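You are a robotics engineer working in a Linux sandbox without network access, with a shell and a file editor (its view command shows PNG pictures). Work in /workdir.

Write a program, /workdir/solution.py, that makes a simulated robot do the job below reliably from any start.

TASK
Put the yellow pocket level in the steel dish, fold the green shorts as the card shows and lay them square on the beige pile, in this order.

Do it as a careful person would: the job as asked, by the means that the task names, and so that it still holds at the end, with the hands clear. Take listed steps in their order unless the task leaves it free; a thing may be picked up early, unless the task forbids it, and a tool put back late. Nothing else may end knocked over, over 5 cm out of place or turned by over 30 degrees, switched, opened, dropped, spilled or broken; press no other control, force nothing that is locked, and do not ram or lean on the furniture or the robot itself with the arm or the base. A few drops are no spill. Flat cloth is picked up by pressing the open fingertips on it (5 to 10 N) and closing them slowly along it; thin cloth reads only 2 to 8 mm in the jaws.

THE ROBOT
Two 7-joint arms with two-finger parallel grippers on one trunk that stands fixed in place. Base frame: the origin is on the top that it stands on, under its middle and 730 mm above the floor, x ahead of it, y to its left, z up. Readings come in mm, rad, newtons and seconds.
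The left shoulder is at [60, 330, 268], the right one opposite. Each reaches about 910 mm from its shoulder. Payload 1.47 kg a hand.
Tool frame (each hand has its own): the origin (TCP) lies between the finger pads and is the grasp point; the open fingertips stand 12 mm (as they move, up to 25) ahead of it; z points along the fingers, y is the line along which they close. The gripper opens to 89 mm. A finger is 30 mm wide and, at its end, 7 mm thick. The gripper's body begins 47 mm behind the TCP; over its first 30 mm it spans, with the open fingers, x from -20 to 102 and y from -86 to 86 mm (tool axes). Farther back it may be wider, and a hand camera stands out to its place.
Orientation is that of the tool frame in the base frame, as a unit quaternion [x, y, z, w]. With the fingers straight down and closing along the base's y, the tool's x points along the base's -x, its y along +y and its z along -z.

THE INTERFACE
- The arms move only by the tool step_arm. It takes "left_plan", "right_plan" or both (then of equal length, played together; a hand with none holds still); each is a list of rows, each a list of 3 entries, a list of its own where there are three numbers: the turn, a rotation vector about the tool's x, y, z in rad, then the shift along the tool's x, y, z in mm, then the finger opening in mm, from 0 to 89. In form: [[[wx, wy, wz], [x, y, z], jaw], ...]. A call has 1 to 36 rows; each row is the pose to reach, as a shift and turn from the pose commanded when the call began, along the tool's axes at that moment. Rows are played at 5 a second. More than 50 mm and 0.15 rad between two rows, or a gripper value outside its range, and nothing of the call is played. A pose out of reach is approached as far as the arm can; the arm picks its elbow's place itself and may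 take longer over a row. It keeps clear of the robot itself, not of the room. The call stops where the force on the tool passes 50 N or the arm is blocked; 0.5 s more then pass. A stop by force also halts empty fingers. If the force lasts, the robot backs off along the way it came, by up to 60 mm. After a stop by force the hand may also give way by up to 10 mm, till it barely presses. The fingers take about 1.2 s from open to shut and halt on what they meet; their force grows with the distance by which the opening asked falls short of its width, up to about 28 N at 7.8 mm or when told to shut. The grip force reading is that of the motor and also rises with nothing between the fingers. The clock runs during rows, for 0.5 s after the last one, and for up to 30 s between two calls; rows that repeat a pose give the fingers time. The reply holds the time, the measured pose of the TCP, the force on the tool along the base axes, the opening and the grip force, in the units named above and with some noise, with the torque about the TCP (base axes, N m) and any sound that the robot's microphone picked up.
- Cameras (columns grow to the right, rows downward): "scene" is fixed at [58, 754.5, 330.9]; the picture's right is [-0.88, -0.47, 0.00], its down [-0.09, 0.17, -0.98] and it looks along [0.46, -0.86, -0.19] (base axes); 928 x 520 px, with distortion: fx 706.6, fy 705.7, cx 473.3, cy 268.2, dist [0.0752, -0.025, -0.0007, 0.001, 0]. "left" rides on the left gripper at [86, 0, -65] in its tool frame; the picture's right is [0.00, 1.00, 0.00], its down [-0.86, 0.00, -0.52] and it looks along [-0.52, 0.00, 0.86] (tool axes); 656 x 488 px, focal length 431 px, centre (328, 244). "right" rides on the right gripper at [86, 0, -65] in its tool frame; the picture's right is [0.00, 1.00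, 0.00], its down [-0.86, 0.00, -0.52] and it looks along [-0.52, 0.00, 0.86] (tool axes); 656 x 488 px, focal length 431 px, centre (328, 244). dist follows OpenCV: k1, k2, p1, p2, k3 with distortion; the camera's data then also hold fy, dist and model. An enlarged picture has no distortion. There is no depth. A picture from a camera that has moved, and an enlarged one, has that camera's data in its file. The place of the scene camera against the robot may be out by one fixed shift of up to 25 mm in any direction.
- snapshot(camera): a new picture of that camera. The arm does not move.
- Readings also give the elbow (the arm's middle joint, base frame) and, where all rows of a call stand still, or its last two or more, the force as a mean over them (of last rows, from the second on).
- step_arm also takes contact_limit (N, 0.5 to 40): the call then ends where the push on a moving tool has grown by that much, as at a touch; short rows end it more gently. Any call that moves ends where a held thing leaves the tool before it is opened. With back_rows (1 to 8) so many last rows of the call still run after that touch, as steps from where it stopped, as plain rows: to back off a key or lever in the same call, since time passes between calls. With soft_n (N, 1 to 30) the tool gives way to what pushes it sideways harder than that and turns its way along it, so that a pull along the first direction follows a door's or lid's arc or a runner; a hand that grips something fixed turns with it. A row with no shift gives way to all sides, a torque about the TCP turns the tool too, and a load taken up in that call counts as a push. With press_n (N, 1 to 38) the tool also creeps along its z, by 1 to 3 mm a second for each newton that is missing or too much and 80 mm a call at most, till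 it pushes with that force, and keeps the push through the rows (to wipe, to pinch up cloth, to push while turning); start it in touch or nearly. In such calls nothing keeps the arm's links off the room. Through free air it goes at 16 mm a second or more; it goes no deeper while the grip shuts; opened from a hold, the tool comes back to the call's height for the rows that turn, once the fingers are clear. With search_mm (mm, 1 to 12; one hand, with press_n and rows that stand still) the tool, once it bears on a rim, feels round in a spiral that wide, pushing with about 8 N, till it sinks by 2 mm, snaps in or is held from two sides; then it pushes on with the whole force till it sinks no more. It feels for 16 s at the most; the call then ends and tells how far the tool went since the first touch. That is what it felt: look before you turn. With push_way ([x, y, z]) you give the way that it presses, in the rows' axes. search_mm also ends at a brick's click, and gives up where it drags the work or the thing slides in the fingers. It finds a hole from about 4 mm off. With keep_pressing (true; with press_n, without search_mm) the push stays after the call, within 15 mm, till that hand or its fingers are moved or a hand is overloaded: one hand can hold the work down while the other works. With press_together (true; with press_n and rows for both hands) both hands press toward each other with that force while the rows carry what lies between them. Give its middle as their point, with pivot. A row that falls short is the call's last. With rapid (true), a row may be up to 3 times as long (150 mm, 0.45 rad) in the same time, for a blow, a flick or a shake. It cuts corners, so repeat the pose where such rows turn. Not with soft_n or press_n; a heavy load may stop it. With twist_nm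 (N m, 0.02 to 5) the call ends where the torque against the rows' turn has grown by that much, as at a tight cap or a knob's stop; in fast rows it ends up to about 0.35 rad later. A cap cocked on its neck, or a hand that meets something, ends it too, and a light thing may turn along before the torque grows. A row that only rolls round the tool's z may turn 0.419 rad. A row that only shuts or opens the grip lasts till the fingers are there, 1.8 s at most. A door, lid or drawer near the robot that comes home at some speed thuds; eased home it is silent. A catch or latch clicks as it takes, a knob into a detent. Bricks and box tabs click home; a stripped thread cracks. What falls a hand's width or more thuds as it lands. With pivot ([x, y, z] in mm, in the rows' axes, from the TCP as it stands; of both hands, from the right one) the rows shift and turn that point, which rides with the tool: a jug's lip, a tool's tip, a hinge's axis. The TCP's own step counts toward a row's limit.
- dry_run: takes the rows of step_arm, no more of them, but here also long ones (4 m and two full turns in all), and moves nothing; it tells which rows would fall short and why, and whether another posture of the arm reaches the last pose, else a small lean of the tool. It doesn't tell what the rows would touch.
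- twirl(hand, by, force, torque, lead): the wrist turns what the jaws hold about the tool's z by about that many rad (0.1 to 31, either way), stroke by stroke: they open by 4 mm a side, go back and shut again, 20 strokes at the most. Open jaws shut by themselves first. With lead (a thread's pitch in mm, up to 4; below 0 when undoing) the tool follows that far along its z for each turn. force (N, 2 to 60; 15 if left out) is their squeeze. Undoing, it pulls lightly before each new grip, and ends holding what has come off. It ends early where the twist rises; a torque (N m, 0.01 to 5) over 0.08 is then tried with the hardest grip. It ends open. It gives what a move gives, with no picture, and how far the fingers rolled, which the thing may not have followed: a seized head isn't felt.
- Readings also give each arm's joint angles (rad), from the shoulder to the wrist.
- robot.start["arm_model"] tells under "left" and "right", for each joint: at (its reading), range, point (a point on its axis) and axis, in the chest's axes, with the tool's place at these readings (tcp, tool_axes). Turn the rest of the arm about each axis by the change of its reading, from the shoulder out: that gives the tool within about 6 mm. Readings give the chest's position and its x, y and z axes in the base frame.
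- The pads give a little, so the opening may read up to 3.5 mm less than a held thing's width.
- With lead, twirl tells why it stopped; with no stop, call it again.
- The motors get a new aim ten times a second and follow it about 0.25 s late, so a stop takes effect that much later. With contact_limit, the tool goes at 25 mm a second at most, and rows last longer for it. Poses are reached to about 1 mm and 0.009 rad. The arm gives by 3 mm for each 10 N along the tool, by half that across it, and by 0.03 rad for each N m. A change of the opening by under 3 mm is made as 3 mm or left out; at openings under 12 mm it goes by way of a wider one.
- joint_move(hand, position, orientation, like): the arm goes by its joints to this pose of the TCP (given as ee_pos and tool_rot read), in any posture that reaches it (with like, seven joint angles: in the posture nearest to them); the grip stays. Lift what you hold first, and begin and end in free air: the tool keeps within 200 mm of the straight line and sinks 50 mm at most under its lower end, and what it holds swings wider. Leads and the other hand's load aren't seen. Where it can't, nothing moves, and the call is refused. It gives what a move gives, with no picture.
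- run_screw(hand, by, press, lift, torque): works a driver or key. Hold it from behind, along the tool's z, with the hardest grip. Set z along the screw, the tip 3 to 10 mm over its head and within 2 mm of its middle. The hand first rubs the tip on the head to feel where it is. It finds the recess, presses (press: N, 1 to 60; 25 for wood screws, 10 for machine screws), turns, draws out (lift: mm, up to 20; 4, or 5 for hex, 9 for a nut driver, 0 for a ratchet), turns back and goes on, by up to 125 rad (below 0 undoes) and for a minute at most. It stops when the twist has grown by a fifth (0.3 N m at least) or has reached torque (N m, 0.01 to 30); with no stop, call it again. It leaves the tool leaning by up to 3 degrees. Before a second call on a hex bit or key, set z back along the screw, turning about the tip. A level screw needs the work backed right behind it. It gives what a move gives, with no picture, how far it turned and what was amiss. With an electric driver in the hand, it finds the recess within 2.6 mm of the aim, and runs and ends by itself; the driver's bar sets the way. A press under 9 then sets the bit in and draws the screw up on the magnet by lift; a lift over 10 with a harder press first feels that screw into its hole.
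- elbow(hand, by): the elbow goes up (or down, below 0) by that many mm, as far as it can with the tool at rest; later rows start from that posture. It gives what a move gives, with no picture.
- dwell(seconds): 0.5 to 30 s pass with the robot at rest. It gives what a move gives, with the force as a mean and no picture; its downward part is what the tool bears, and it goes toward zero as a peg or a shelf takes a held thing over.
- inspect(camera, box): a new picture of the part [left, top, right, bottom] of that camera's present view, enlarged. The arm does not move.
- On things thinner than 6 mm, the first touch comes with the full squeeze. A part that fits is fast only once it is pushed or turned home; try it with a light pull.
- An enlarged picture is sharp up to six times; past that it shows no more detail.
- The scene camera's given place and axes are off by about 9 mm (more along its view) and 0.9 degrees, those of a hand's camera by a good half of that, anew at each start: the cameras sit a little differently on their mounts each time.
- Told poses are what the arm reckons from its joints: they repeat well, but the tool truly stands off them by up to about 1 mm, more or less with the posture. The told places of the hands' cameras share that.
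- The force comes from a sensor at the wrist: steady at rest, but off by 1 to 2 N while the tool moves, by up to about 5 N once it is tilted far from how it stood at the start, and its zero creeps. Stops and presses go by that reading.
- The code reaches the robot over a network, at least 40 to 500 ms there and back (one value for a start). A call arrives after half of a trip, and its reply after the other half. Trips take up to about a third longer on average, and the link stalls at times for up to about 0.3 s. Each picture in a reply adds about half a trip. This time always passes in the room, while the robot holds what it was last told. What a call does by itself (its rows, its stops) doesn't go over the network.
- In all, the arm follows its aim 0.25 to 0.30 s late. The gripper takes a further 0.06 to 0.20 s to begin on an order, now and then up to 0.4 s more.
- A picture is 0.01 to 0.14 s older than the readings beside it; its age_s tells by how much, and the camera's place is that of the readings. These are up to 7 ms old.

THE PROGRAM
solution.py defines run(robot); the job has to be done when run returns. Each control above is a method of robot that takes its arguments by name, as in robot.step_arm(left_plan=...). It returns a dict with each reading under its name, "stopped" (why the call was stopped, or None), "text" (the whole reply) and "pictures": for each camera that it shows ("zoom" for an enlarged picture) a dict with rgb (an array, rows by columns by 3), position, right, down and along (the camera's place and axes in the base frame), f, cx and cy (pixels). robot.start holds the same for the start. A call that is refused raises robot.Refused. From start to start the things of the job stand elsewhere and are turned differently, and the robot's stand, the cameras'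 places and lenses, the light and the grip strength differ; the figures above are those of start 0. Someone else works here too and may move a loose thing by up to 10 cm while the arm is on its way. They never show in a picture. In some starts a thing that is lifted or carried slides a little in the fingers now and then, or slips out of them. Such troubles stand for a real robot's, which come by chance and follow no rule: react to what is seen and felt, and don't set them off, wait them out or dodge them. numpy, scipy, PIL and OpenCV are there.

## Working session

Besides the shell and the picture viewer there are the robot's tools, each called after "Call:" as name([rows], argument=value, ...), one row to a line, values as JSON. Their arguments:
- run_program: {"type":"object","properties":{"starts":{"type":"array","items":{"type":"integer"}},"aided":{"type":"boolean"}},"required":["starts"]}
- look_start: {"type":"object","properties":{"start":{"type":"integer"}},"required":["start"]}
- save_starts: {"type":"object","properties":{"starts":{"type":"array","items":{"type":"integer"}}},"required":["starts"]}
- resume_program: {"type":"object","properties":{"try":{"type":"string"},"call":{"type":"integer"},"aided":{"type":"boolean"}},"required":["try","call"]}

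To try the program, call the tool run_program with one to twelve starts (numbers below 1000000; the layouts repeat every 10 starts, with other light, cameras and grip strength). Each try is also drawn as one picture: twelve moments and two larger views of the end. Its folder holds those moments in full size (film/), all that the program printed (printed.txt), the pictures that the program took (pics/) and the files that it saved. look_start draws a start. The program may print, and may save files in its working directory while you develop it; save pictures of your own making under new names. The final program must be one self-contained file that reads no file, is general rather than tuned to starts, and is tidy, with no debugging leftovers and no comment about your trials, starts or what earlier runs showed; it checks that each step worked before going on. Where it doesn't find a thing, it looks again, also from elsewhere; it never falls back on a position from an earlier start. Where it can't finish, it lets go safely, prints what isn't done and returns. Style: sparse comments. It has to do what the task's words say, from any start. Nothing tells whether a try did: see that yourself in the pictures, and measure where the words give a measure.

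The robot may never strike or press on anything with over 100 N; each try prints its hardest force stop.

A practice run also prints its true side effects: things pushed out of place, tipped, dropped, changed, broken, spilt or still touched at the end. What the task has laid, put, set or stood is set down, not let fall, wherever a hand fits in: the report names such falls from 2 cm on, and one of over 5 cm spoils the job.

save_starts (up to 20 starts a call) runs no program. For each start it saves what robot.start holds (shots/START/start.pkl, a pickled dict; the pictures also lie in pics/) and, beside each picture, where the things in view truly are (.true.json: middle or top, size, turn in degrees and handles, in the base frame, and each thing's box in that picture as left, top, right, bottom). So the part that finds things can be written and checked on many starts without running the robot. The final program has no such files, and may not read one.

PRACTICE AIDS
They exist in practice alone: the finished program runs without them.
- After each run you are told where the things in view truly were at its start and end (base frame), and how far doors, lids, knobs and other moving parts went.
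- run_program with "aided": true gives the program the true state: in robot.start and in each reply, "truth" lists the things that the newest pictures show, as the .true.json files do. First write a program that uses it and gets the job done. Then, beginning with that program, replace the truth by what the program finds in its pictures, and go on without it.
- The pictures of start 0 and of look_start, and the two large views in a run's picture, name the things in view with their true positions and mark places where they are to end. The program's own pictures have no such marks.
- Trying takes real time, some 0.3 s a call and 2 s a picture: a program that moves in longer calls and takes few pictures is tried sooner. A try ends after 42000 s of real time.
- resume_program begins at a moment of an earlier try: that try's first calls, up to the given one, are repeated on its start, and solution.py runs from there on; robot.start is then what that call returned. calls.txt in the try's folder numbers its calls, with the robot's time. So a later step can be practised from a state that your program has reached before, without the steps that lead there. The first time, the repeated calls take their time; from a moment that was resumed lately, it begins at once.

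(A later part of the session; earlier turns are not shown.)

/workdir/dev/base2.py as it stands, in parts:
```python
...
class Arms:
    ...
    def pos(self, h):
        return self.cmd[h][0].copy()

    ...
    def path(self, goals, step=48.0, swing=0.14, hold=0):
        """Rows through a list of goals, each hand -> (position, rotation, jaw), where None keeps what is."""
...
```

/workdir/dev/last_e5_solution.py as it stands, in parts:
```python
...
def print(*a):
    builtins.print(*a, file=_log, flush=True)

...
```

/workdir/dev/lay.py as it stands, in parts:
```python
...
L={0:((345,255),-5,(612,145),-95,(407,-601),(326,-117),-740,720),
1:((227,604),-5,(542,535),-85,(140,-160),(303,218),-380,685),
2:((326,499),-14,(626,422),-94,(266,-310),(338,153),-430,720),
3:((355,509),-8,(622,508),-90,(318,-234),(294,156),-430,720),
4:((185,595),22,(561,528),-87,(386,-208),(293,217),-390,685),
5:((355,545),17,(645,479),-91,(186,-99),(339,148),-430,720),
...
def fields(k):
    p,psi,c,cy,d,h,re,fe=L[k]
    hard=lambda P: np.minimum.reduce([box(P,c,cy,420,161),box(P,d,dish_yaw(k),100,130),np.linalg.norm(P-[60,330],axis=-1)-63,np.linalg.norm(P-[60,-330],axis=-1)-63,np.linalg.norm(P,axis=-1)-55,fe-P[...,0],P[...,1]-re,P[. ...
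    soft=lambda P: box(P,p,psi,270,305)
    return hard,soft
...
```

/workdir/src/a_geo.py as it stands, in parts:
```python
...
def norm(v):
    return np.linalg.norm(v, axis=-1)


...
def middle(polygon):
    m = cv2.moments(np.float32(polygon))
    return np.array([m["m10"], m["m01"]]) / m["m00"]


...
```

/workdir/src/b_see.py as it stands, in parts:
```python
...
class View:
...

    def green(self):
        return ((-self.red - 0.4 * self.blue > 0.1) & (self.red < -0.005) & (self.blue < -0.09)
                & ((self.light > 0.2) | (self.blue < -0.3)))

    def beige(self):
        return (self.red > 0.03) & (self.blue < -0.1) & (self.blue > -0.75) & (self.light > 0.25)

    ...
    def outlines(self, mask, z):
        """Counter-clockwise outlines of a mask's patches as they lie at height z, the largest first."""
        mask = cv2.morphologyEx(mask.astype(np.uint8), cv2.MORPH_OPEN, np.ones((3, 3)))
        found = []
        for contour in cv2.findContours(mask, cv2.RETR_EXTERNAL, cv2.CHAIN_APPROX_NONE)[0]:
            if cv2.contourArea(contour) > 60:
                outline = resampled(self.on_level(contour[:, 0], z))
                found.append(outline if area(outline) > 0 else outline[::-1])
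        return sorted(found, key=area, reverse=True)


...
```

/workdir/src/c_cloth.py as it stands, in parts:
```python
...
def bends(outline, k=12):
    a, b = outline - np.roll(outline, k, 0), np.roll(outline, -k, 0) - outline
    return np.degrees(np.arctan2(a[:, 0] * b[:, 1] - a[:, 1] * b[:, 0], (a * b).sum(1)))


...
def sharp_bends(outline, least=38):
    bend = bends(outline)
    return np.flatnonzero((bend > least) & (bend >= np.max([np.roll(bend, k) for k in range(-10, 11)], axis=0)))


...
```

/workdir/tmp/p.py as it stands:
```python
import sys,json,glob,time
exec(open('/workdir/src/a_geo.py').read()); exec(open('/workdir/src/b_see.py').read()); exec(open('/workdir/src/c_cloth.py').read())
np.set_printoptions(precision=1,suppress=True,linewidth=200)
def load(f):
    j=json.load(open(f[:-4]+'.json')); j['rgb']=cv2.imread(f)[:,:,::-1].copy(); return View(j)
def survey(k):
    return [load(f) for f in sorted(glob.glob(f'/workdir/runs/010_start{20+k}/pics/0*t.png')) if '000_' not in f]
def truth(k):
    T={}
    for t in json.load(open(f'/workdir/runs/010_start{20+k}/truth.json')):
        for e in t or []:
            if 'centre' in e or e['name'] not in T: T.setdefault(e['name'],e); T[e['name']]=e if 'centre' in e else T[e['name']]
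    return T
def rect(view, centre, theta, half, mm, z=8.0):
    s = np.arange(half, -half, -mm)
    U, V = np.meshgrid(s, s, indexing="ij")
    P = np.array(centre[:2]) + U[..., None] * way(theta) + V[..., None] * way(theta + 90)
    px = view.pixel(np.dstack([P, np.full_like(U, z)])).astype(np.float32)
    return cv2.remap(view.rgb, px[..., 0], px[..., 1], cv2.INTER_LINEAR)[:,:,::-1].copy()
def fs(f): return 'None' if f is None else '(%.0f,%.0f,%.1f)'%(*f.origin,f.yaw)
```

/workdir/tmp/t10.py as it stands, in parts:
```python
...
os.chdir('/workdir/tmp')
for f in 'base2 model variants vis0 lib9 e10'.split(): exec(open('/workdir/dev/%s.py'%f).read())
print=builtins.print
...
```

View /workdir/tmp/a.png

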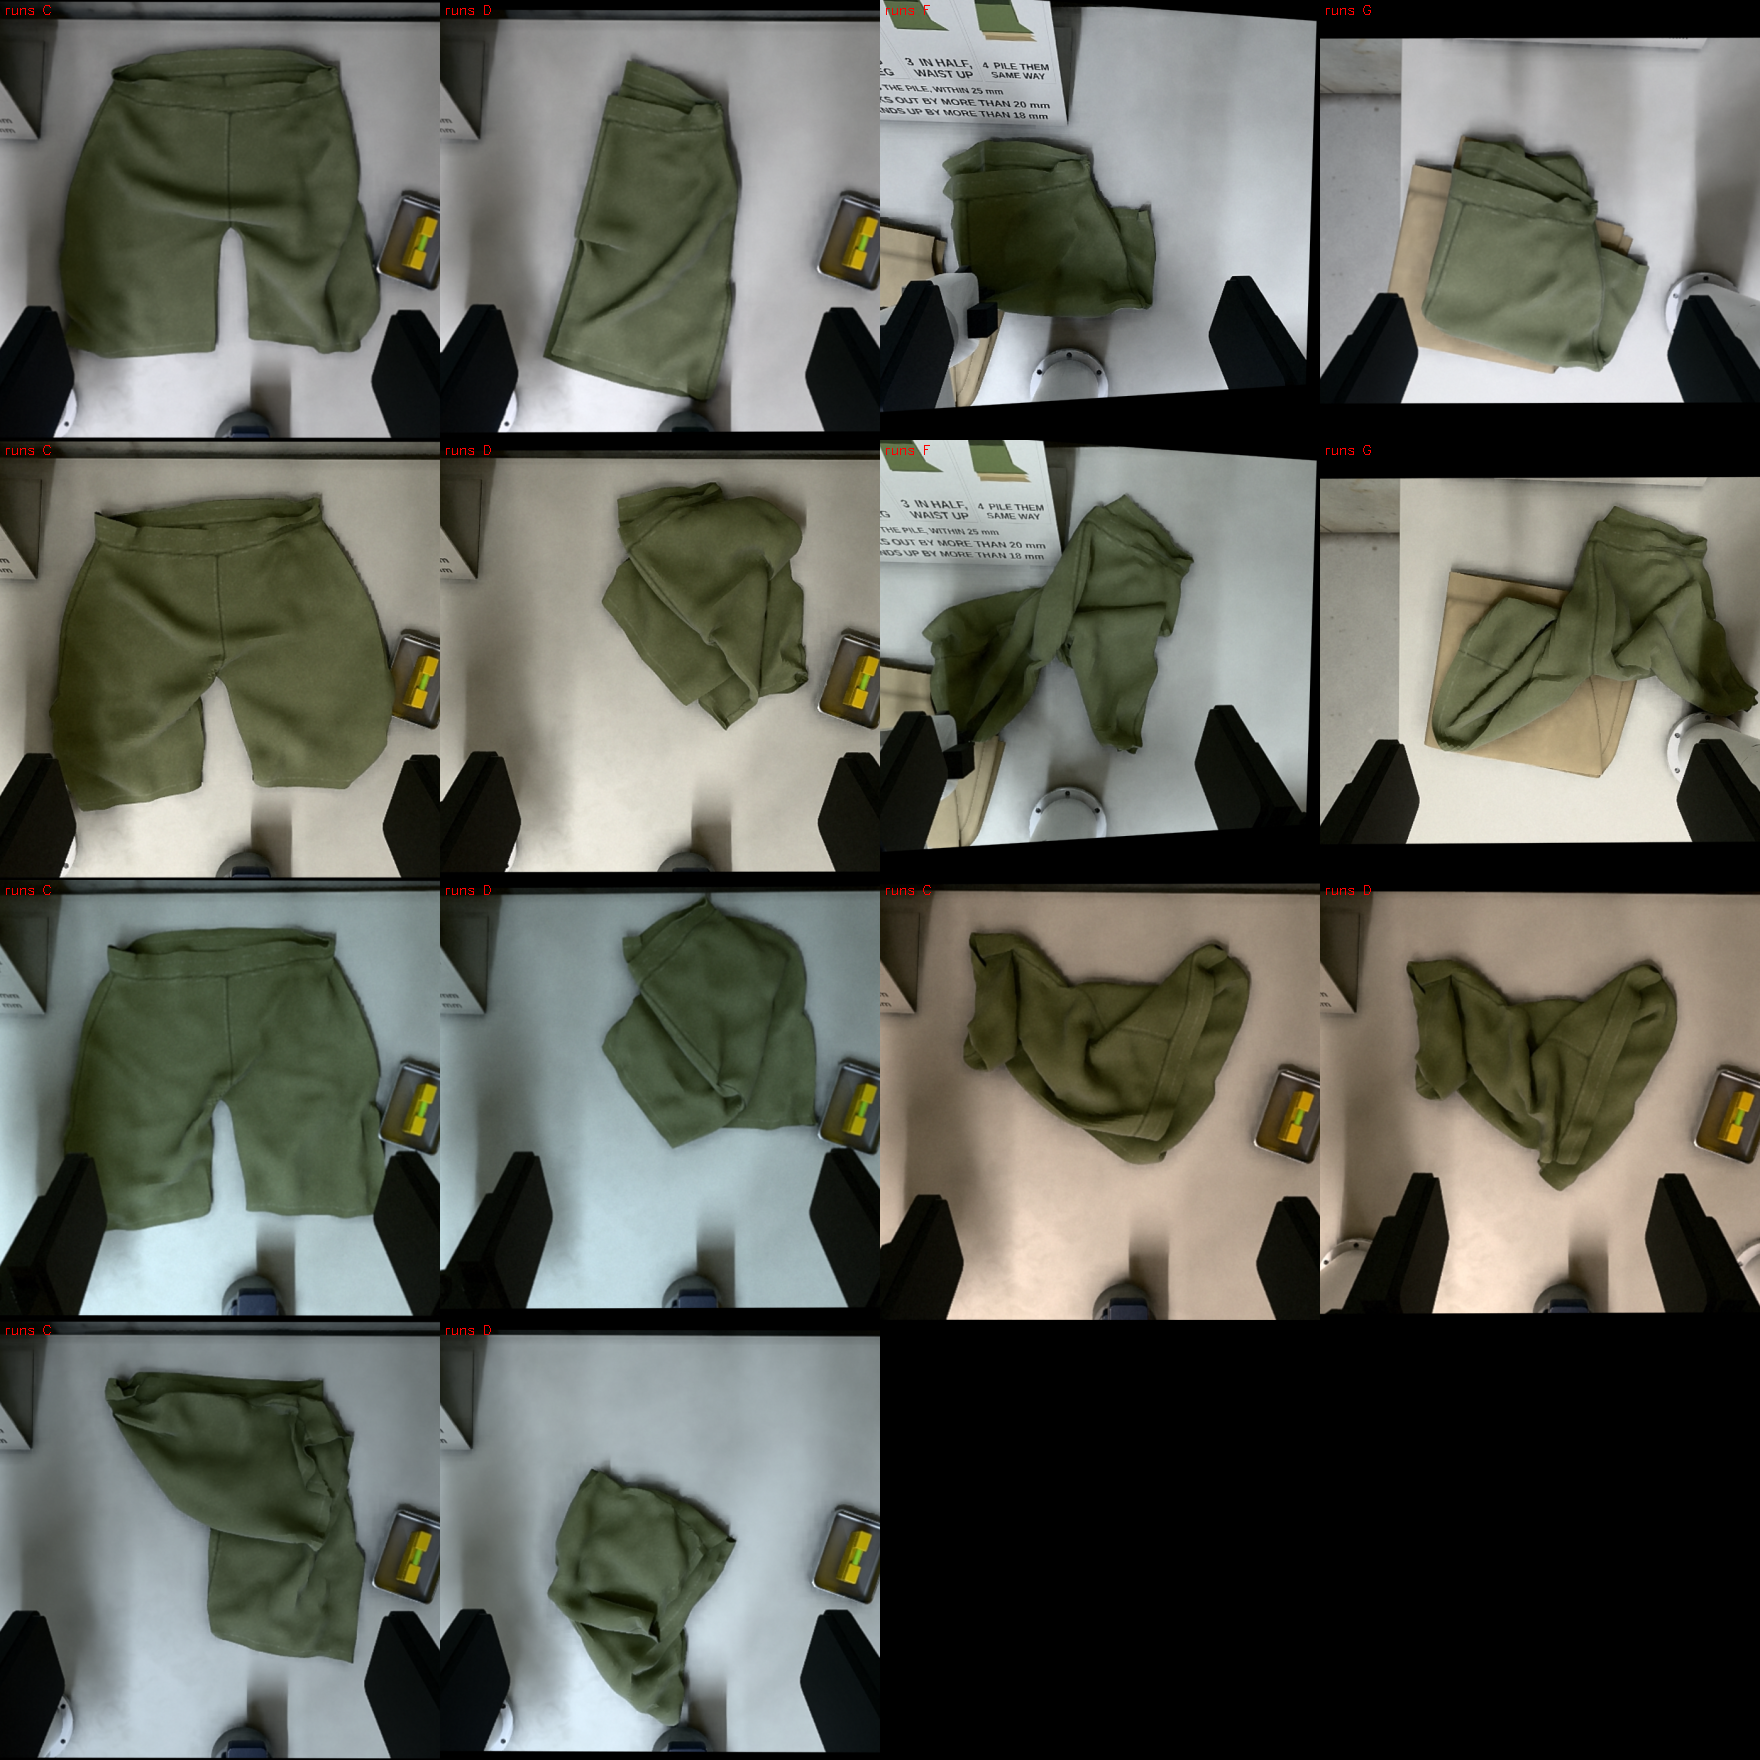

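```bash
cd /workdir; python3 dev/lay.py; python3 - <<'E'
import sys; sys.path.insert(0,'/workdir/dev')
from lay import *
ims=[]
for k in L:
    hard,soft=fields(k)
    X=np.mgrid[760:-60:-3,860:-760:-3].transpose(1,2,0).astype(float)
    H,S=hard(X),soft(X)
    im=np.full(H.shape+(3,),255,np.uint8); im[S<0]=(120,190,220); im[H<0]=(90,90,90)
    for x in range(0,800,100): im[int((760-x)/3),::4]=(255,0,0)
    for y in range(-700,900,100): im[::4,int((860-y)/3)]=(255,0,0) if y else (0,0,255)
    h=L[k][5]; cv2.circle(im,(int((860-h[1])/3),int((760-h[0])/3)),35,(0,140,0),1)
    cv2.putText(im,'L%d'%k,(5,20),0,0.6,(0,0,255),2)
    ims.append(im)
ims+= [np.zeros_like(ims[0])]*2
cv2.imwrite('/workdir/tmp/a.png',np.vstack([np.hstack(ims[i:i+3]) for i in range(0,12,3)]))
E
```

```text
         -180      -160      -140      -120      -100       -80       -60       -40       -20         0        20        40        60        80       100       120       140       160
L0   -25/ 105    3/  31    7/ -51  -15/  52    9/ 138  -13/ 157   -5/ -20  -10/  41   15/  43   15/  93   -7/ 117   -6/  12  -15/  74    6/ 131    7/ 103   11/  34   -2/  38   -9/ 141
L1     1/ 192   -4/   5   -5/   3   -3/  36   -7/  90   20/ 206   -3/ 189   -2/  77   10/ -31   10/ 155    9/ 165   15/ 148    6/  45    6/  97  -10/  62  -20/  29   10/  33   15/ 125
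L2    11/  49   13/   3    9/ -65   15/  15   11/  82    5/   0    2/ -21   13/   9   14/  21    6/  61   -2/  18    8/  23   20/  61   15/ 106   26/  33   14/   5   -7/   8    9/ 117
L3     2/  -4   11/ -39   10/ -79    8/ -51    5/  17    5/  11   11/ -71    5/ -44    7/ -34   12/  -1  -18/  22   -3/  -4   12/ -16   13/  33    9/   0    9/ -34  -11/ -17   -2/  38
L4   -11/ 194   21/  72   10/   4    1/ -55   -7/  38  -15/ 137   -3/  88    0/  -2   14/  19   10/  11  -11/ 118  -17/  78    0/  26    4/ 104    6/ 121    7/  81    1/  23  -19/  88
L5    -8/ 304  -15/   0  -43/  49   -7/ -53  -35/  24   -3/ 153   -7/  -7  -14/ -34   -8/ 207    0/ 169   -6/ 149   -3/  54  -10/  41   -7/ 273   -4/ -67  -30/ -18  -16/ -11  -20/  50
L6    18/ 204   32/  47    8/  -1    0/  40   -5/ 147   12/ 122    0/  77    5/ 100   37/  27   29/  59   -4/ 133    2/ 105   15/  68   36/  96   19/ 129   23/  59    1/  23   20/ 108
L7     1/   0    9/ -36   16/-103   -2/ -56   -2/  29    0/  23   10/ -55   -2/ -22   10/ -70   -1/  15  -18/  22  -12/  22    1/  11   -2/  53   12/  -8   10/ -42  -13/ -27   -8/  61
L8     0/-104  -46/ 120  -24/ -46  -19/ -19  -44/ 140  -20/ -39  -45/  30  -45/ 115  -45/  75  -20/ -14   -8/ -49  -41/ 114  -36/  70   -9/ -56  -25/  25  -29/  25  -30/  63  -43/  55
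L9    15/  29    8/   0    8/ -85   -5/ -26   -7/  68    5/  31    8/ -14    1/  -3    9/ -22   -3/  38   -8/  53  -14/  24   -7/  64   -2/  34   25/  58    8/   6   -4/ -27  -16/ 112
```

View /workdir/tmp/a.png

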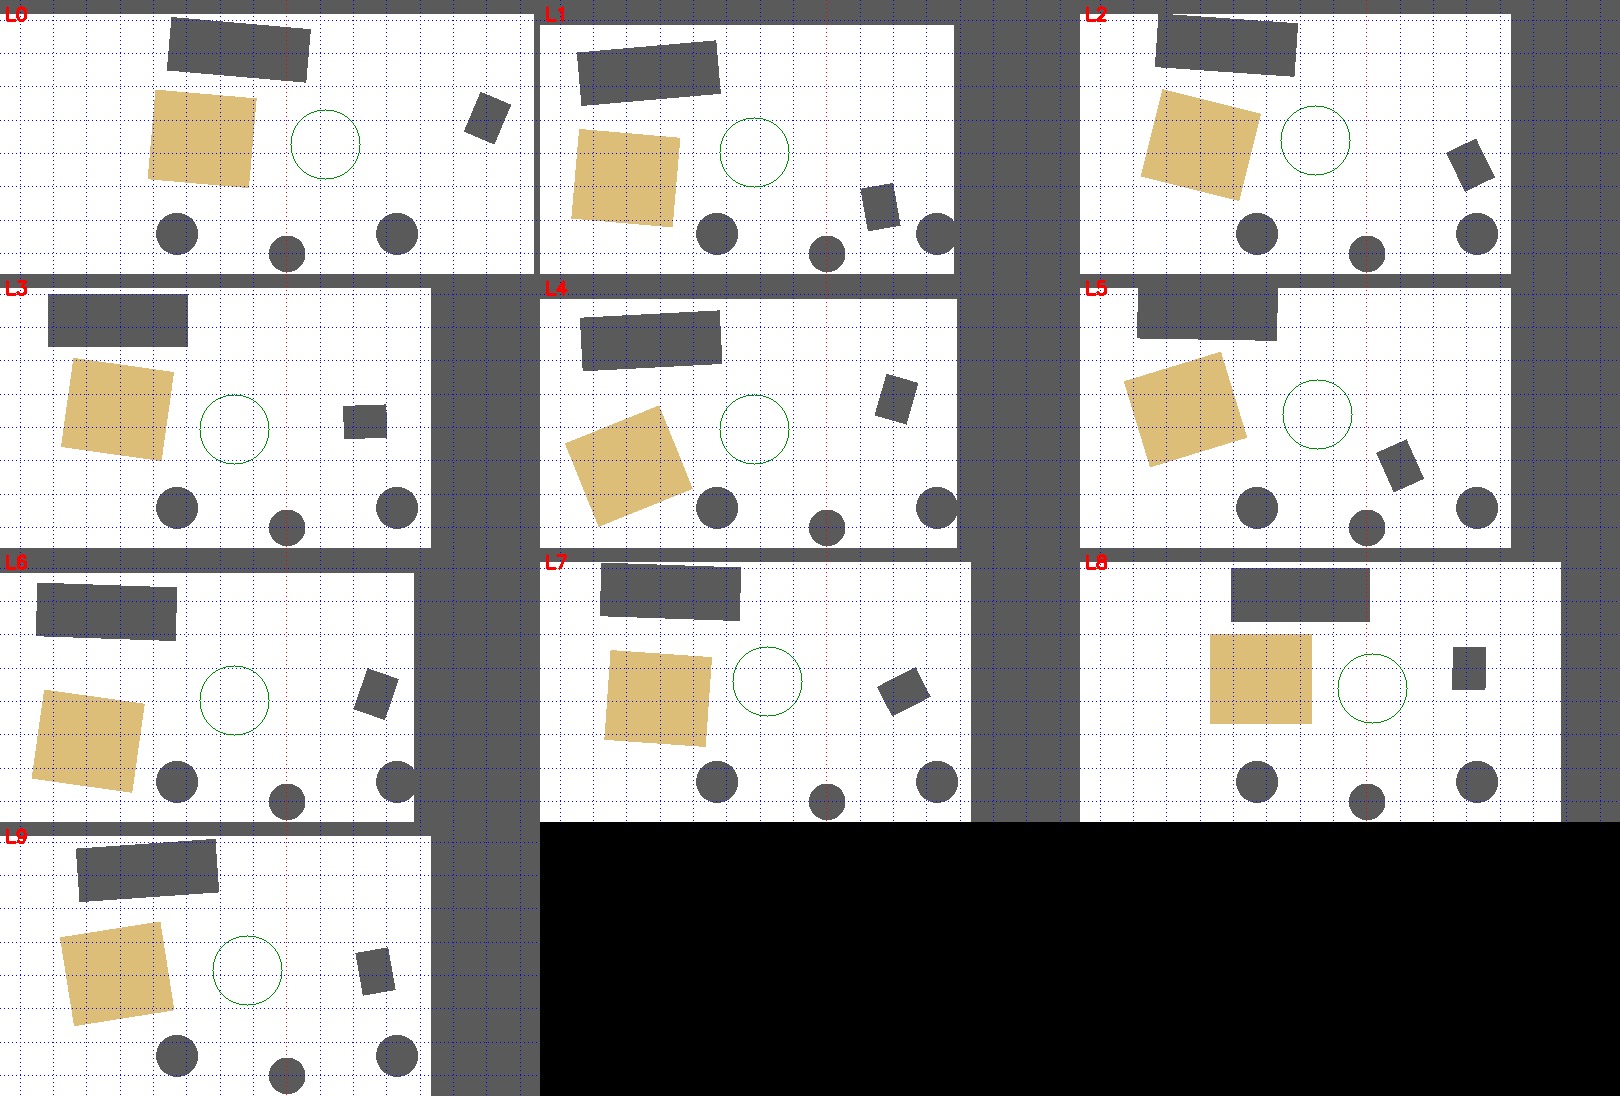

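```bash
cd /workdir; sed -n '/^def run/,$p' runs/010_start20/solution.py; cat runs/010_start20/printed.txt | head -30 | cut -c1-200; grep -n "def " dev/last_e5_solution.py | head -60; for k in 0 1 2 3 4 5 6 7 8 9; do python3 - <<E
exec(open('/workdir/tmp/p.py').read())
T=truth($k)
l=[v for n,v in T.items() if 'level' in n and 'centre' in v][0]; d=[v for n,v in T.items() if 'dish' in n][0]
j=json.load(open('/workdir/runs/010_start2$k/pics/000_left.json')); r=json.load(open('/workdir/runs/010_start2$k/pics/000_right.json'))
print($k,l['centre'],l.get('yaw'),l.get('size'),d.get('top') or d.get('centre'),d.get('yaw'),d.get('size'),np.array(j['position']),np.array(r['position']))
E
done
```

```text
def run(robot):
    A = Arms(robot)
    out = []
    A.jump("right", *A.aim(np.array([300, -330, 660.]), [300, -330, 0], (1, 0, 0)))
    A.look("right"); out.append(A.truth)
    A.jump("left", *A.aim(np.array([330, 80, 660.]), [330, 80, 0], (1, 0, 0)))
    A.look("left"); out.append(A.truth)
    A.jump("left", *A.aim(np.array([300, 560, 660.]), [300, 560, 0], (1, 0, 0)))
    A.look("left"); out.append(A.truth)
    A.jump("left", *A.aim(np.array([270, 560, 560.]), [270, 560, 0], (0, 1, 0)))
    A.look("left"); out.append(A.truth)
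    A.jump("left", *A.aim(np.array([250, 330, 560.]), [600, 400, 100], (1, 0, 1)))
    A.look("left"); out.append(A.truth)
    json.dump(out, open("truth.json", "w"))
15:def turn(axis, deg):
19:def tool(heading, tilt=0.0, roll=0.0):
24:def wrap(deg):
28:def unit(v):
33:def angle(v):
37:def way(deg):
41:def at(xy, z):
46:    def __init__(self, start, hand):
58:    def forward(self, q):
66:    def bearing(self, p):
69:    def posture(self, p, R):
79:        def miss(q):
88:    def __init__(self, pic):
94:    def pixel(self, pts):
98:    def ray(self, px):
102:    def on_level(self, px, z=0.0):
108:    def __init__(self, robot):
119:    def measured(self, h):
122:    def pos(self, h):
125:    def rot(self, h):
128:    def gap(self, h):
131:    def force(self, h):
134:    def rows(self, h, poses):
138:    def play(self, plans, **kw):
154:    def path(self, ways, step=45.0, swing=0.13, hold=0):
174:    def go(self, ways, step=45.0, swing=0.13, hold=0, **kw):
177:    def to(self, h, p=None, R=None, jaw=None, **kw):
180:    def jump(self, h, p, R):
192:    def look(self, cam):
197:    def aim(self, eye, target, up=(0, 0, 1.0)):
204:    def show(self, tag=""):
207:    def joints(self):
211:def thing(truth, name):
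219:def variant(robot):
223:def chroma(rgb):
231:def green_of(view):
236:def outline(view, z=6.0, near_to=None):
246:def bends(P, k=12):
251:def corner_near(P, q, toward, r=70):
260:def layout(robot):
264:def tr(A, tag=""):
269:def tip(jaw):
272:def pinch(A, grips, jaw=60, press=7, rows=6):
278:def top_look(A, h, xy, z=560):
286:def print(*a):
289:def near(A, h, xy, heading, period=180):
294:def level_aided(A, truth):
309:def quick_pinch(A, grips, jaw=60, sink=1.0, rows=6):
314:def mark(view, pts, name):
321:def run(robot):
362:    def both(x, z, roll=0):
365:    def two(seq, **kw):
420:        def line(y, z, roll=0):
0 [279.0, -401.0, 16.0] 145.0 [80.0, 18.0, 31.0] [407.0, -601.0, 4.0] -113.0 [94.0, 124.0] [302.1 -46.  381.1] [ -18.6 -729.6  371.4]
1 [373.0, -72.0, 16.0] -42.0 [80.0, 18.0, 31.0] [140.0, -160.0, 4.0] -80.0 [94.0, 124.0] [304.1 248.7 421.1] [299.9 -64.2 356.9]
2 [344.0, -123.0, 16.0] -94.0 [80.0, 18.0, 31.0] [266.0, -310.0, 4.0] -64.0 [94.0, 124.0] [343.2 174.7 348.3] [ 332.1 -197.5  336.3]
3 [227.0, -83.0, 16.0] 154.0 [80.0, 18.0, 31.0] [318.0, -234.0, 4.0] -178.0 [94.0, 124.0] [286.5 120.2 410.5] [ 277.5 -144.4  423.7]
4 [241.0, -124.0, 16.0] 55.0 [80.0, 18.0, 31.0] [386.0, -208.0, 4.0] -106.0 [94.0, 124.0] [340.7 176.7 347.3] [ 292.  -103.   390.1]
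5 [417.0, -161.0, 16.0] 72.0 [80.0, 18.0, 31.0] [186.0, -99.0, 4.0] 114.0 [94.0, 124.0] [340.1 178.8 354.8] [ 290. -108.  415.]
6 [276.0, -66.0, 16.0] -144.0 [80.0, 18.0, 31.0] [323.0, -267.0, 4.0] -109.0 [94.0, 124.0] [335.3 190.2 375.1] [ 283.6 -128.8  416. ]
7 [198.0, -185.0, 16.0] -168.0 [80.0, 18.0, 31.0] [330.0, -230.0, 4.0] -153.0 [94.0, 124.0] [289.9 108.1 398.4] [ 322.8 -217.3  383.8]
8 [147.0, -170.0, 16.0] -135.0 [80.0, 18.0, 31.0] [400.0, -306.0, 10.0] -91.0 [100.0, 130.0, 20.0] [377.   10.8 380.8] [ 363.7 -387.7  341.3]
9 [61.0, -172.0, 16.0] 145.0 [80.0, 18.0, 31.0] [313.0, -265.0, 4.0] -80.0 [94.0, 124.0] [298.4  73.9 407. ] [ 323.4 -216.3  338.5]
```

```bash
cd /workdir; grep -rl "dry_run" runs/*/solution.py | head -3; for d in $(grep -rl "dry_run" runs/*/solution.py | head -3); do dd=$(dirname $d); head -c 1500 $dd/printed.txt; echo; done; cat tmp/r.py | head -50
```

```text
exec(open('base1.py').read())
st=pickle.load(open('/workdir/shots/6/start.pkl','rb'))
C=Chain(st,'left')
print(C.range.round(2).tolist())
# zero-pose geometry
def frames(q):
    R,t=np.eye(3),np.zeros(3); out=[]
    turns = Rot.from_rotvec(C.axes * (q - C.q0)[:, None]).as_matrix()
    for Rj,p,a in zip(turns,C.points,C.axes):
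        out.append((R@p+t,R@a)); t=t+R@(p-Rj@p); R=R@Rj
    return out
for p,a in frames(np.zeros(7)): print(p-[60,330,0],a.round(2))
print(C.forward(np.zeros(7)))
for tilt in (-30,-15,0,15,30,45,60):
    row=[]
    for z in (30,100,200,300,400,500,560,650):
        ok=[r for r in range(60,930,15) if C.posture(np.array([60+r,330.,z]),tool(0,tilt))[1]<1]
        row.append((z,ok[0],ok[-1]) if ok else None)
    print(tilt,row)
```

```bash
cd /workdir; cat > tmp/q.py <<'E'
exec(open('/workdir/tmp/p.py').read())
# statistics of finger / cloth colours in overview pictures
for s in (6,16,26,36,46,56,66,76,86,96,106,116):
    fs_=[f for f in sorted(glob.glob(f'/workdir/runs/019_start{s}/pics/*_left.png'))]
    rows=[]
    for f in fs_:
        v=load(f)
        if v.pos[2]>590 and abs(v.pos[0]-350)<5: rows.append((f,v))
    if not rows: continue
    f,v=rows[0]
    fin=np.zeros(v.light.shape,bool); fin[440:480,20:110]=True; fin[440:480,560:640]=True
    core=cv2.erode(v.green().astype(np.uint8),np.ones((9,9)))>0; core[370:,:170]=False; core[370:,490:]=False
    P=lambda a,m: np.percentile(a[m],[0.5,5,50,95,99.5]).round(2)
    np.set_printoptions(precision=2)
    print(s,f[-12:],'finger light',P(v.light,fin),'blue',P(v.blue,fin),'green%.2f'%v.green()[fin].mean(),'| cloth light',P(v.light,core),'blue',P(v.blue,core),'red',P(v.red,core))
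E
python3 tmp/q.py
```

```text
6 087_left.png finger light [0.04 0.05 0.08 0.65 1.25] blue [-0.31 -0.02  0.05  0.16  0.22] green0.00 | cloth light [0.15 0.21 0.39 0.54 0.6 ] blue [-0.93 -0.74 -0.33 -0.24 -0.17] red [-0.16 -0.12 -0.08 -0.06 -0.05]
16 097_left.png finger light [0.04 0.06 0.11 0.13 1.04] blue [-0.2  -0.03  0.03  0.13  0.16] green0.00 | cloth light [0.13 0.22 0.38 0.53 0.6 ] blue [-1.06 -0.6  -0.32 -0.24 -0.19] red [-0.17 -0.13 -0.09 -0.06 -0.05]
36 087_left.png finger light [0.04 0.04 0.07 0.11 0.15] blue [-0.29 -0.16 -0.06 -0.    0.03] green0.00 | cloth light [0.13 0.25 0.38 0.49 0.53] blue [-0.79 -0.53 -0.34 -0.26 -0.2 ] red [-0.16 -0.11 -0.07 -0.06 -0.05]
46 117_left.png finger light [0.04 0.04 0.06 0.12 0.62] blue [-0.19 -0.13 -0.06 -0.    0.02] green0.00 | cloth light [0.12 0.19 0.38 0.52 0.58] blue [-1.   -0.68 -0.34 -0.24 -0.19] red [-0.19 -0.14 -0.08 -0.06 -0.05]
56 085_left.png finger light [0.04 0.05 0.09 1.14 1.2 ] blue [-0.57 -0.49 -0.36  0.01  0.02] green0.58 | cloth light [0.16 0.23 0.39 0.5  0.56] blue [-1.05 -0.71 -0.36 -0.27 -0.22] red [-0.09 -0.07 -0.05 -0.04 -0.02]
76 089_left.png finger light [0.04 0.05 0.07 1.28 1.3 ] blue [-0.53 -0.45 -0.3   0.01  0.02] green0.49 | cloth light [0.08 0.17 0.32 0.45 0.53] blue [-1.25 -0.96 -0.52 -0.33 -0.21] red [-0.13 -0.1  -0.07 -0.05 -0.04]
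86 085_left.png finger light [0.04 0.05 0.11 1.18 1.19] blue [-0.23 -0.14  0.02  0.16  0.23] green0.00 | cloth light [0.13 0.19 0.41 0.52 0.59] blue [-1.01 -0.74 -0.29 -0.23 -0.19] red [-0.18 -0.12 -0.08 -0.06 -0.05]
96 087_left.png finger light [0.03 0.03 0.06 0.88 1.2 ] blue [-0.72 -0.55 -0.27  0.    0.03] green0.35 | cloth light [0.11 0.24 0.39 0.5  0.57] blue [-1.02 -0.59 -0.34 -0.26 -0.22] red [-0.12 -0.08 -0.06 -0.04 -0.03]
106 090_left.png finger light [0.04 0.04 0.07 0.79 0.93] blue [-0.27 -0.07  0.03  0.24  0.3 ] green0.00 | cloth light [0.1  0.21 0.34 0.45 0.54] blue [-0.99 -0.65 -0.4  -0.29 -0.21] red [-0.19 -0.11 -0.08 -0.06 -0.05]
116 085_left.png finger light [0.04 0.05 0.08 0.62 0.67] blue [-0.46 -0.43 -0.29 -0.03 -0.02] green0.49 | cloth light [0.07 0.16 0.37 0.48 0.52] blue [-1.16 -0.8  -0.35 -0.26 -0.2 ] red [-0.18 -0.11 -0.06 -0.05 -0.04]
```

```bash
cd /workdir; python3 - <<'E'
import re
s=open('src/b_see.py').read()
old=s[s.index("    def green(self):"):s.index("    def beige(self):")]
new='''    def green(self):
        shade = np.clip(-self.blue - 0.4, 0, 1)
        return ((-self.red - 0.4 * self.blue > 0.1) & (self.red < 0.06 * shade - 0.005) & (self.blue < -0.09)
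                & (self.light > 0.2 + 0.12 * self.blue))

'''
open('src/b_see.py','w').write(s.replace(old,new))
s=open('src/c_cloth.py').read()
s=re.sub(r'.*waist\?.*#dev\n','',s)
open('src/c_cloth.py','w').write(s)
E
cat > tmp/q.py <<'E'
exec(open('/workdir/tmp/p.py').read())
ims=[]
def add(f,tag):
    v=load(f); im=v.rgb[:,:,::-1].copy()
    m=cv2.morphologyEx(v.green().astype(np.uint8),cv2.MORPH_OPEN,np.ones((3,3)))
    cv2.drawContours(im,cv2.findContours(m,cv2.RETR_LIST,cv2.CHAIN_APPROX_NONE)[0],-1,(0,0,255),1)
    cv2.putText(im,tag,(4,14),0,0.5,(255,0,0),1); ims.append(cv2.resize(im,(470,350)))
for s in (56,76,96,116):
    fs_=[f for f in sorted(glob.glob(f'/workdir/runs/019_start{s}/pics/*_left.png'))]
    rows=[f for f in fs_ if (lambda j: j['position'][2]>590 and abs(j['position'][0]-350)<5)(json.load(open(f[:-4]+'.json')))]
    add(rows[0],str(s))
for s in (6,16,56,106):
    add(sorted(glob.glob(f'/workdir/runs/019_start{s}/pics/*_left.png'))[-1],str(s))
for k in (0,3,5,8):
    add([f for f in sorted(glob.glob(f'/workdir/runs/010_start{20+k}/pics/0*t.png')) if '000_' not in f][1],'L%d'%k)
cv2.imwrite('/workdir/tmp/a.png',np.vstack([np.hstack(ims[i:i+4]) for i in range(0,12,4)]))
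E
python3 tmp/q.py
```

```text
(no output)
```

View /workdir/tmp/a.png

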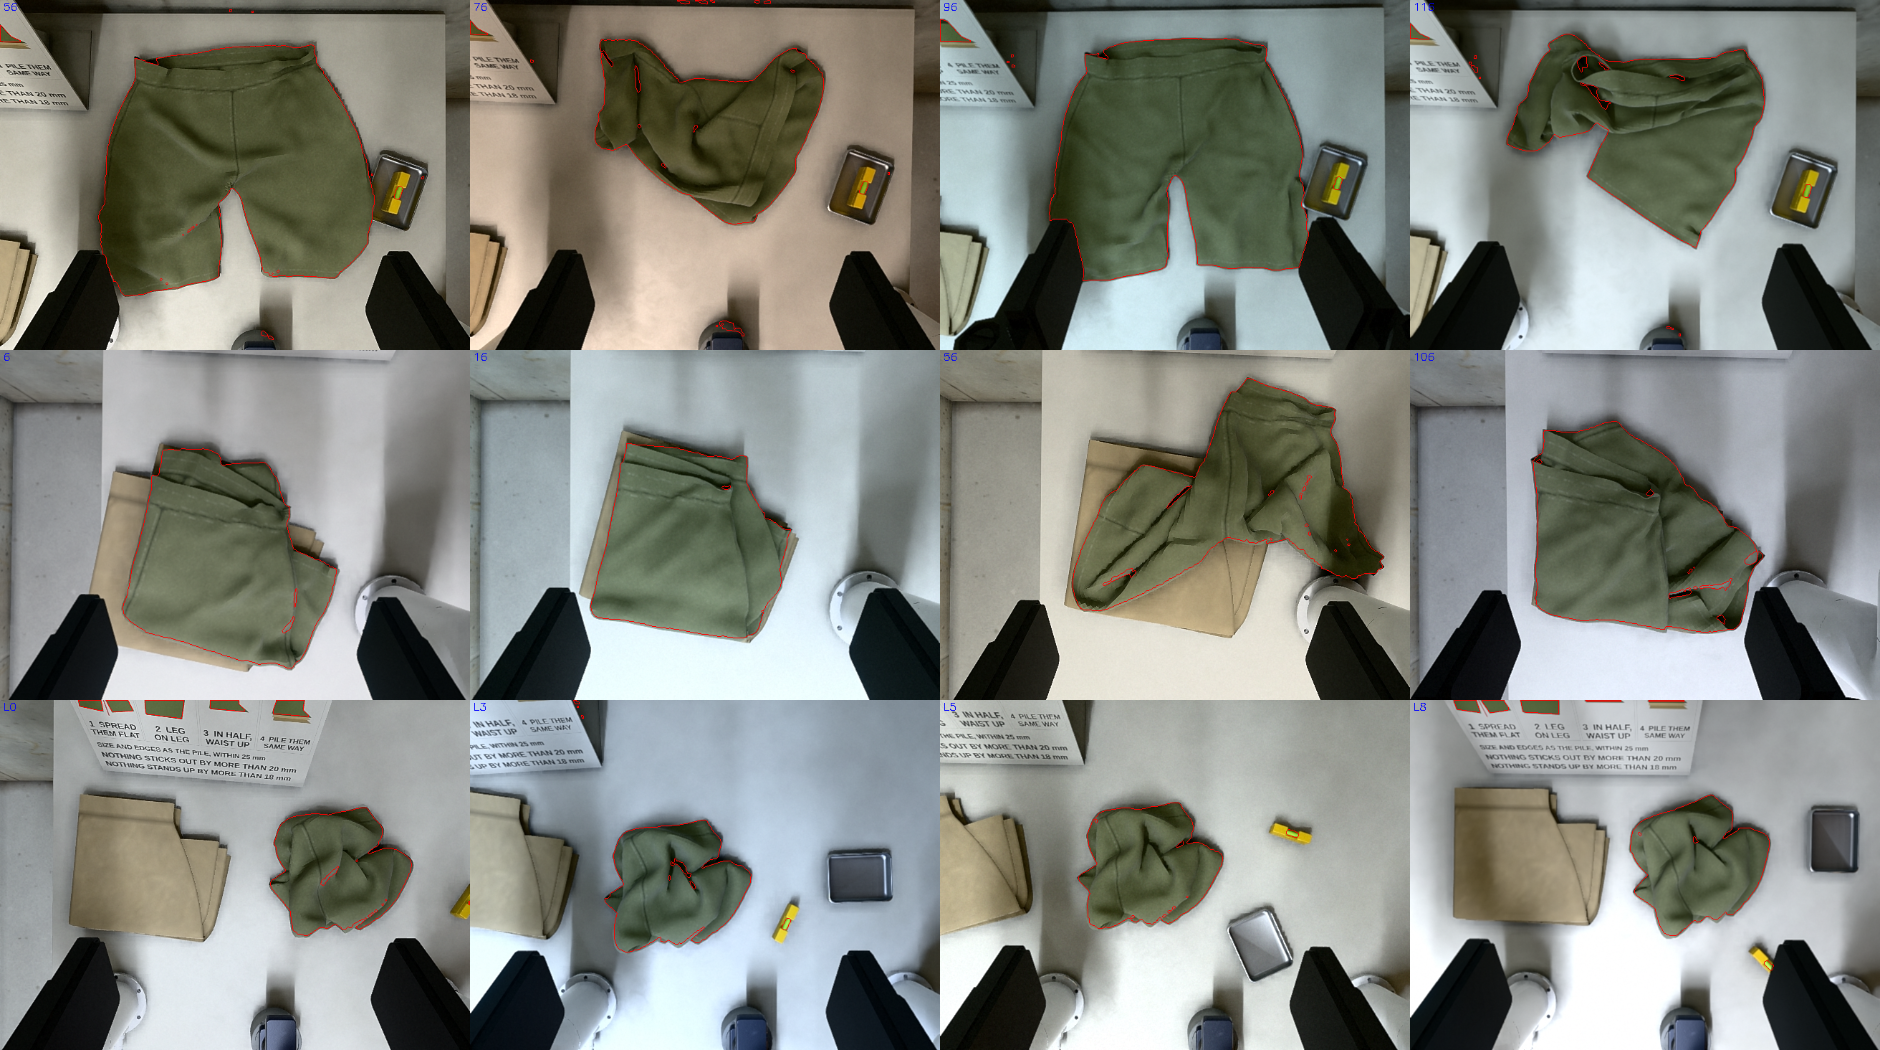

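```bash
cd /workdir; python3 - <<'E'
s=open('src/b_see.py').read()
s=s.replace("""        mask = cv2.morphologyEx(mask.astype(np.uint8), cv2.MORPH_OPEN, np.ones((3, 3)))
        found = []""","""        mask = cv2.morphologyEx(mask.astype(np.uint8), cv2.MORPH_OPEN, np.ones((3, 3)))
        mask = cv2.morphologyEx(mask, cv2.MORPH_CLOSE, np.ones((5, 5)))
        found = []""")
open('src/b_see.py','w').write(s)
E
cat > tmp/q.py <<'E'
exec(open('/workdir/tmp/p.py').read())
ims=[]
for k in range(10):
    v=survey(k)[1]; T=truth(k); g=[e for n,e in T.items() if 'green' in n][0]
    P=v.outlines(v.green(),6)[0]; m=middle(P); b=bends(P)
    c=sorted([(round(float(norm(P[i]-m))),round(float(b[i])),(P[i]-g['centre'][:2]).round().astype(int).tolist()) for i in sharp_bends(P,30)],reverse=True)
    print(k,c[:5],'own',(np.array(g['own_corners'])-[*g['centre'][:2],0]).astype(int).tolist())
    im=rect(v,m,0,200,1.1,6); ims.append(im)
cv2.imwrite('/workdir/tmp/a.png',np.vstack([np.hstack(ims[i:i+5]) for i in range(0,10,5)]))
E
python3 tmp/q.py
```

```text
0 [(159, 52, [28, -179]), (158, 54, [-121, 63]), (154, 33, [110, 99]), (147, 56, [147, -83]), (146, 36, [74, 113])] own [[-26, 30, 1], [-74, -65, 1], [120, -70, 2], [51, 59, 1]]
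1 [(175, 49, [-126, 87]), (166, 55, [74, -166]), (153, 58, [168, -51]), (151, 35, [115, 111]), (144, 91, [-36, 124])] own [[-32, 25, 1], [-61, -78, 1], [130, -46, 2], [38, 68, 1]]
2 [(170, 48, [-133, 83]), (164, 54, [50, -171]), (152, 58, [152, -61]), (150, 33, [107, 101]), (147, 87, [-38, 128])] own [[-30, 27, 1], [-65, -74, 1], [127, -54, 2], [43, 66, 1]]
3 [(176, 52, [-120, 104]), (167, 56, [36, -175]), (155, 62, [152, -81]), (152, 33, [127, 94]), (147, 82, [-13, 135])] own [[-25, 31, 1], [-74, -64, 1], [119, -71, 2], [52, 59, 1]]
4 [(177, 57, [-139, 86]), (167, 61, [55, -171]), (154, 64, [156, -60]), (150, 38, [108, 104]), (144, 80, [-37, 126])] own [[-30, 26, 1], [-65, -74, 1], [127, -55, 2], [43, 65, 1]]
5 [(171, 53, [-114, 113]), (163, 67, [27, -168]), (151, 58, [141, -76]), (150, 36, [121, 93]), (145, 87, [-14, 137])] own [[-25, 31, 1], [-75, -63, 1], [119, -72, 2], [53, 58, 1]]
6 [(171, 49, [-134, 80]), (164, 58, [64, -164]), (151, 58, [158, -51]), (151, 33, [103, 114]), (146, 78, [-39, 129])] own [[-31, 25, 1], [-62, -77, 1], [130, -49, 2], [40, 66, 1]]
7 [(166, 45, [-123, 90]), (162, 55, [60, -163]), (148, 58, [153, -52]), (148, 32, [106, 104]), (146, 90, [-38, 129])] own [[-30, 26, 1], [-63, -75, 1], [129, -52, 2], [42, 66, 1]]
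8 [(163, 54, [-136, 45]), (160, 53, [74, -161]), (152, 30, [83, 125]), (148, 57, [161, -43]), (145, 79, [-43, 120])] own [[-32, 24, 1], [-57, -80, 1], [132, -41, 2], [36, 69, 1]]
9 [(166, 49, [-150, 26]), (163, 47, [98, -147]), (150, 62, [163, -8]), (150, 33, [74, 128]), (147, 84, [-76, 109])] own [[-36, 16, 1], [-39, -90, 1], [138, -13, 2], [21, 75, 1]]
```

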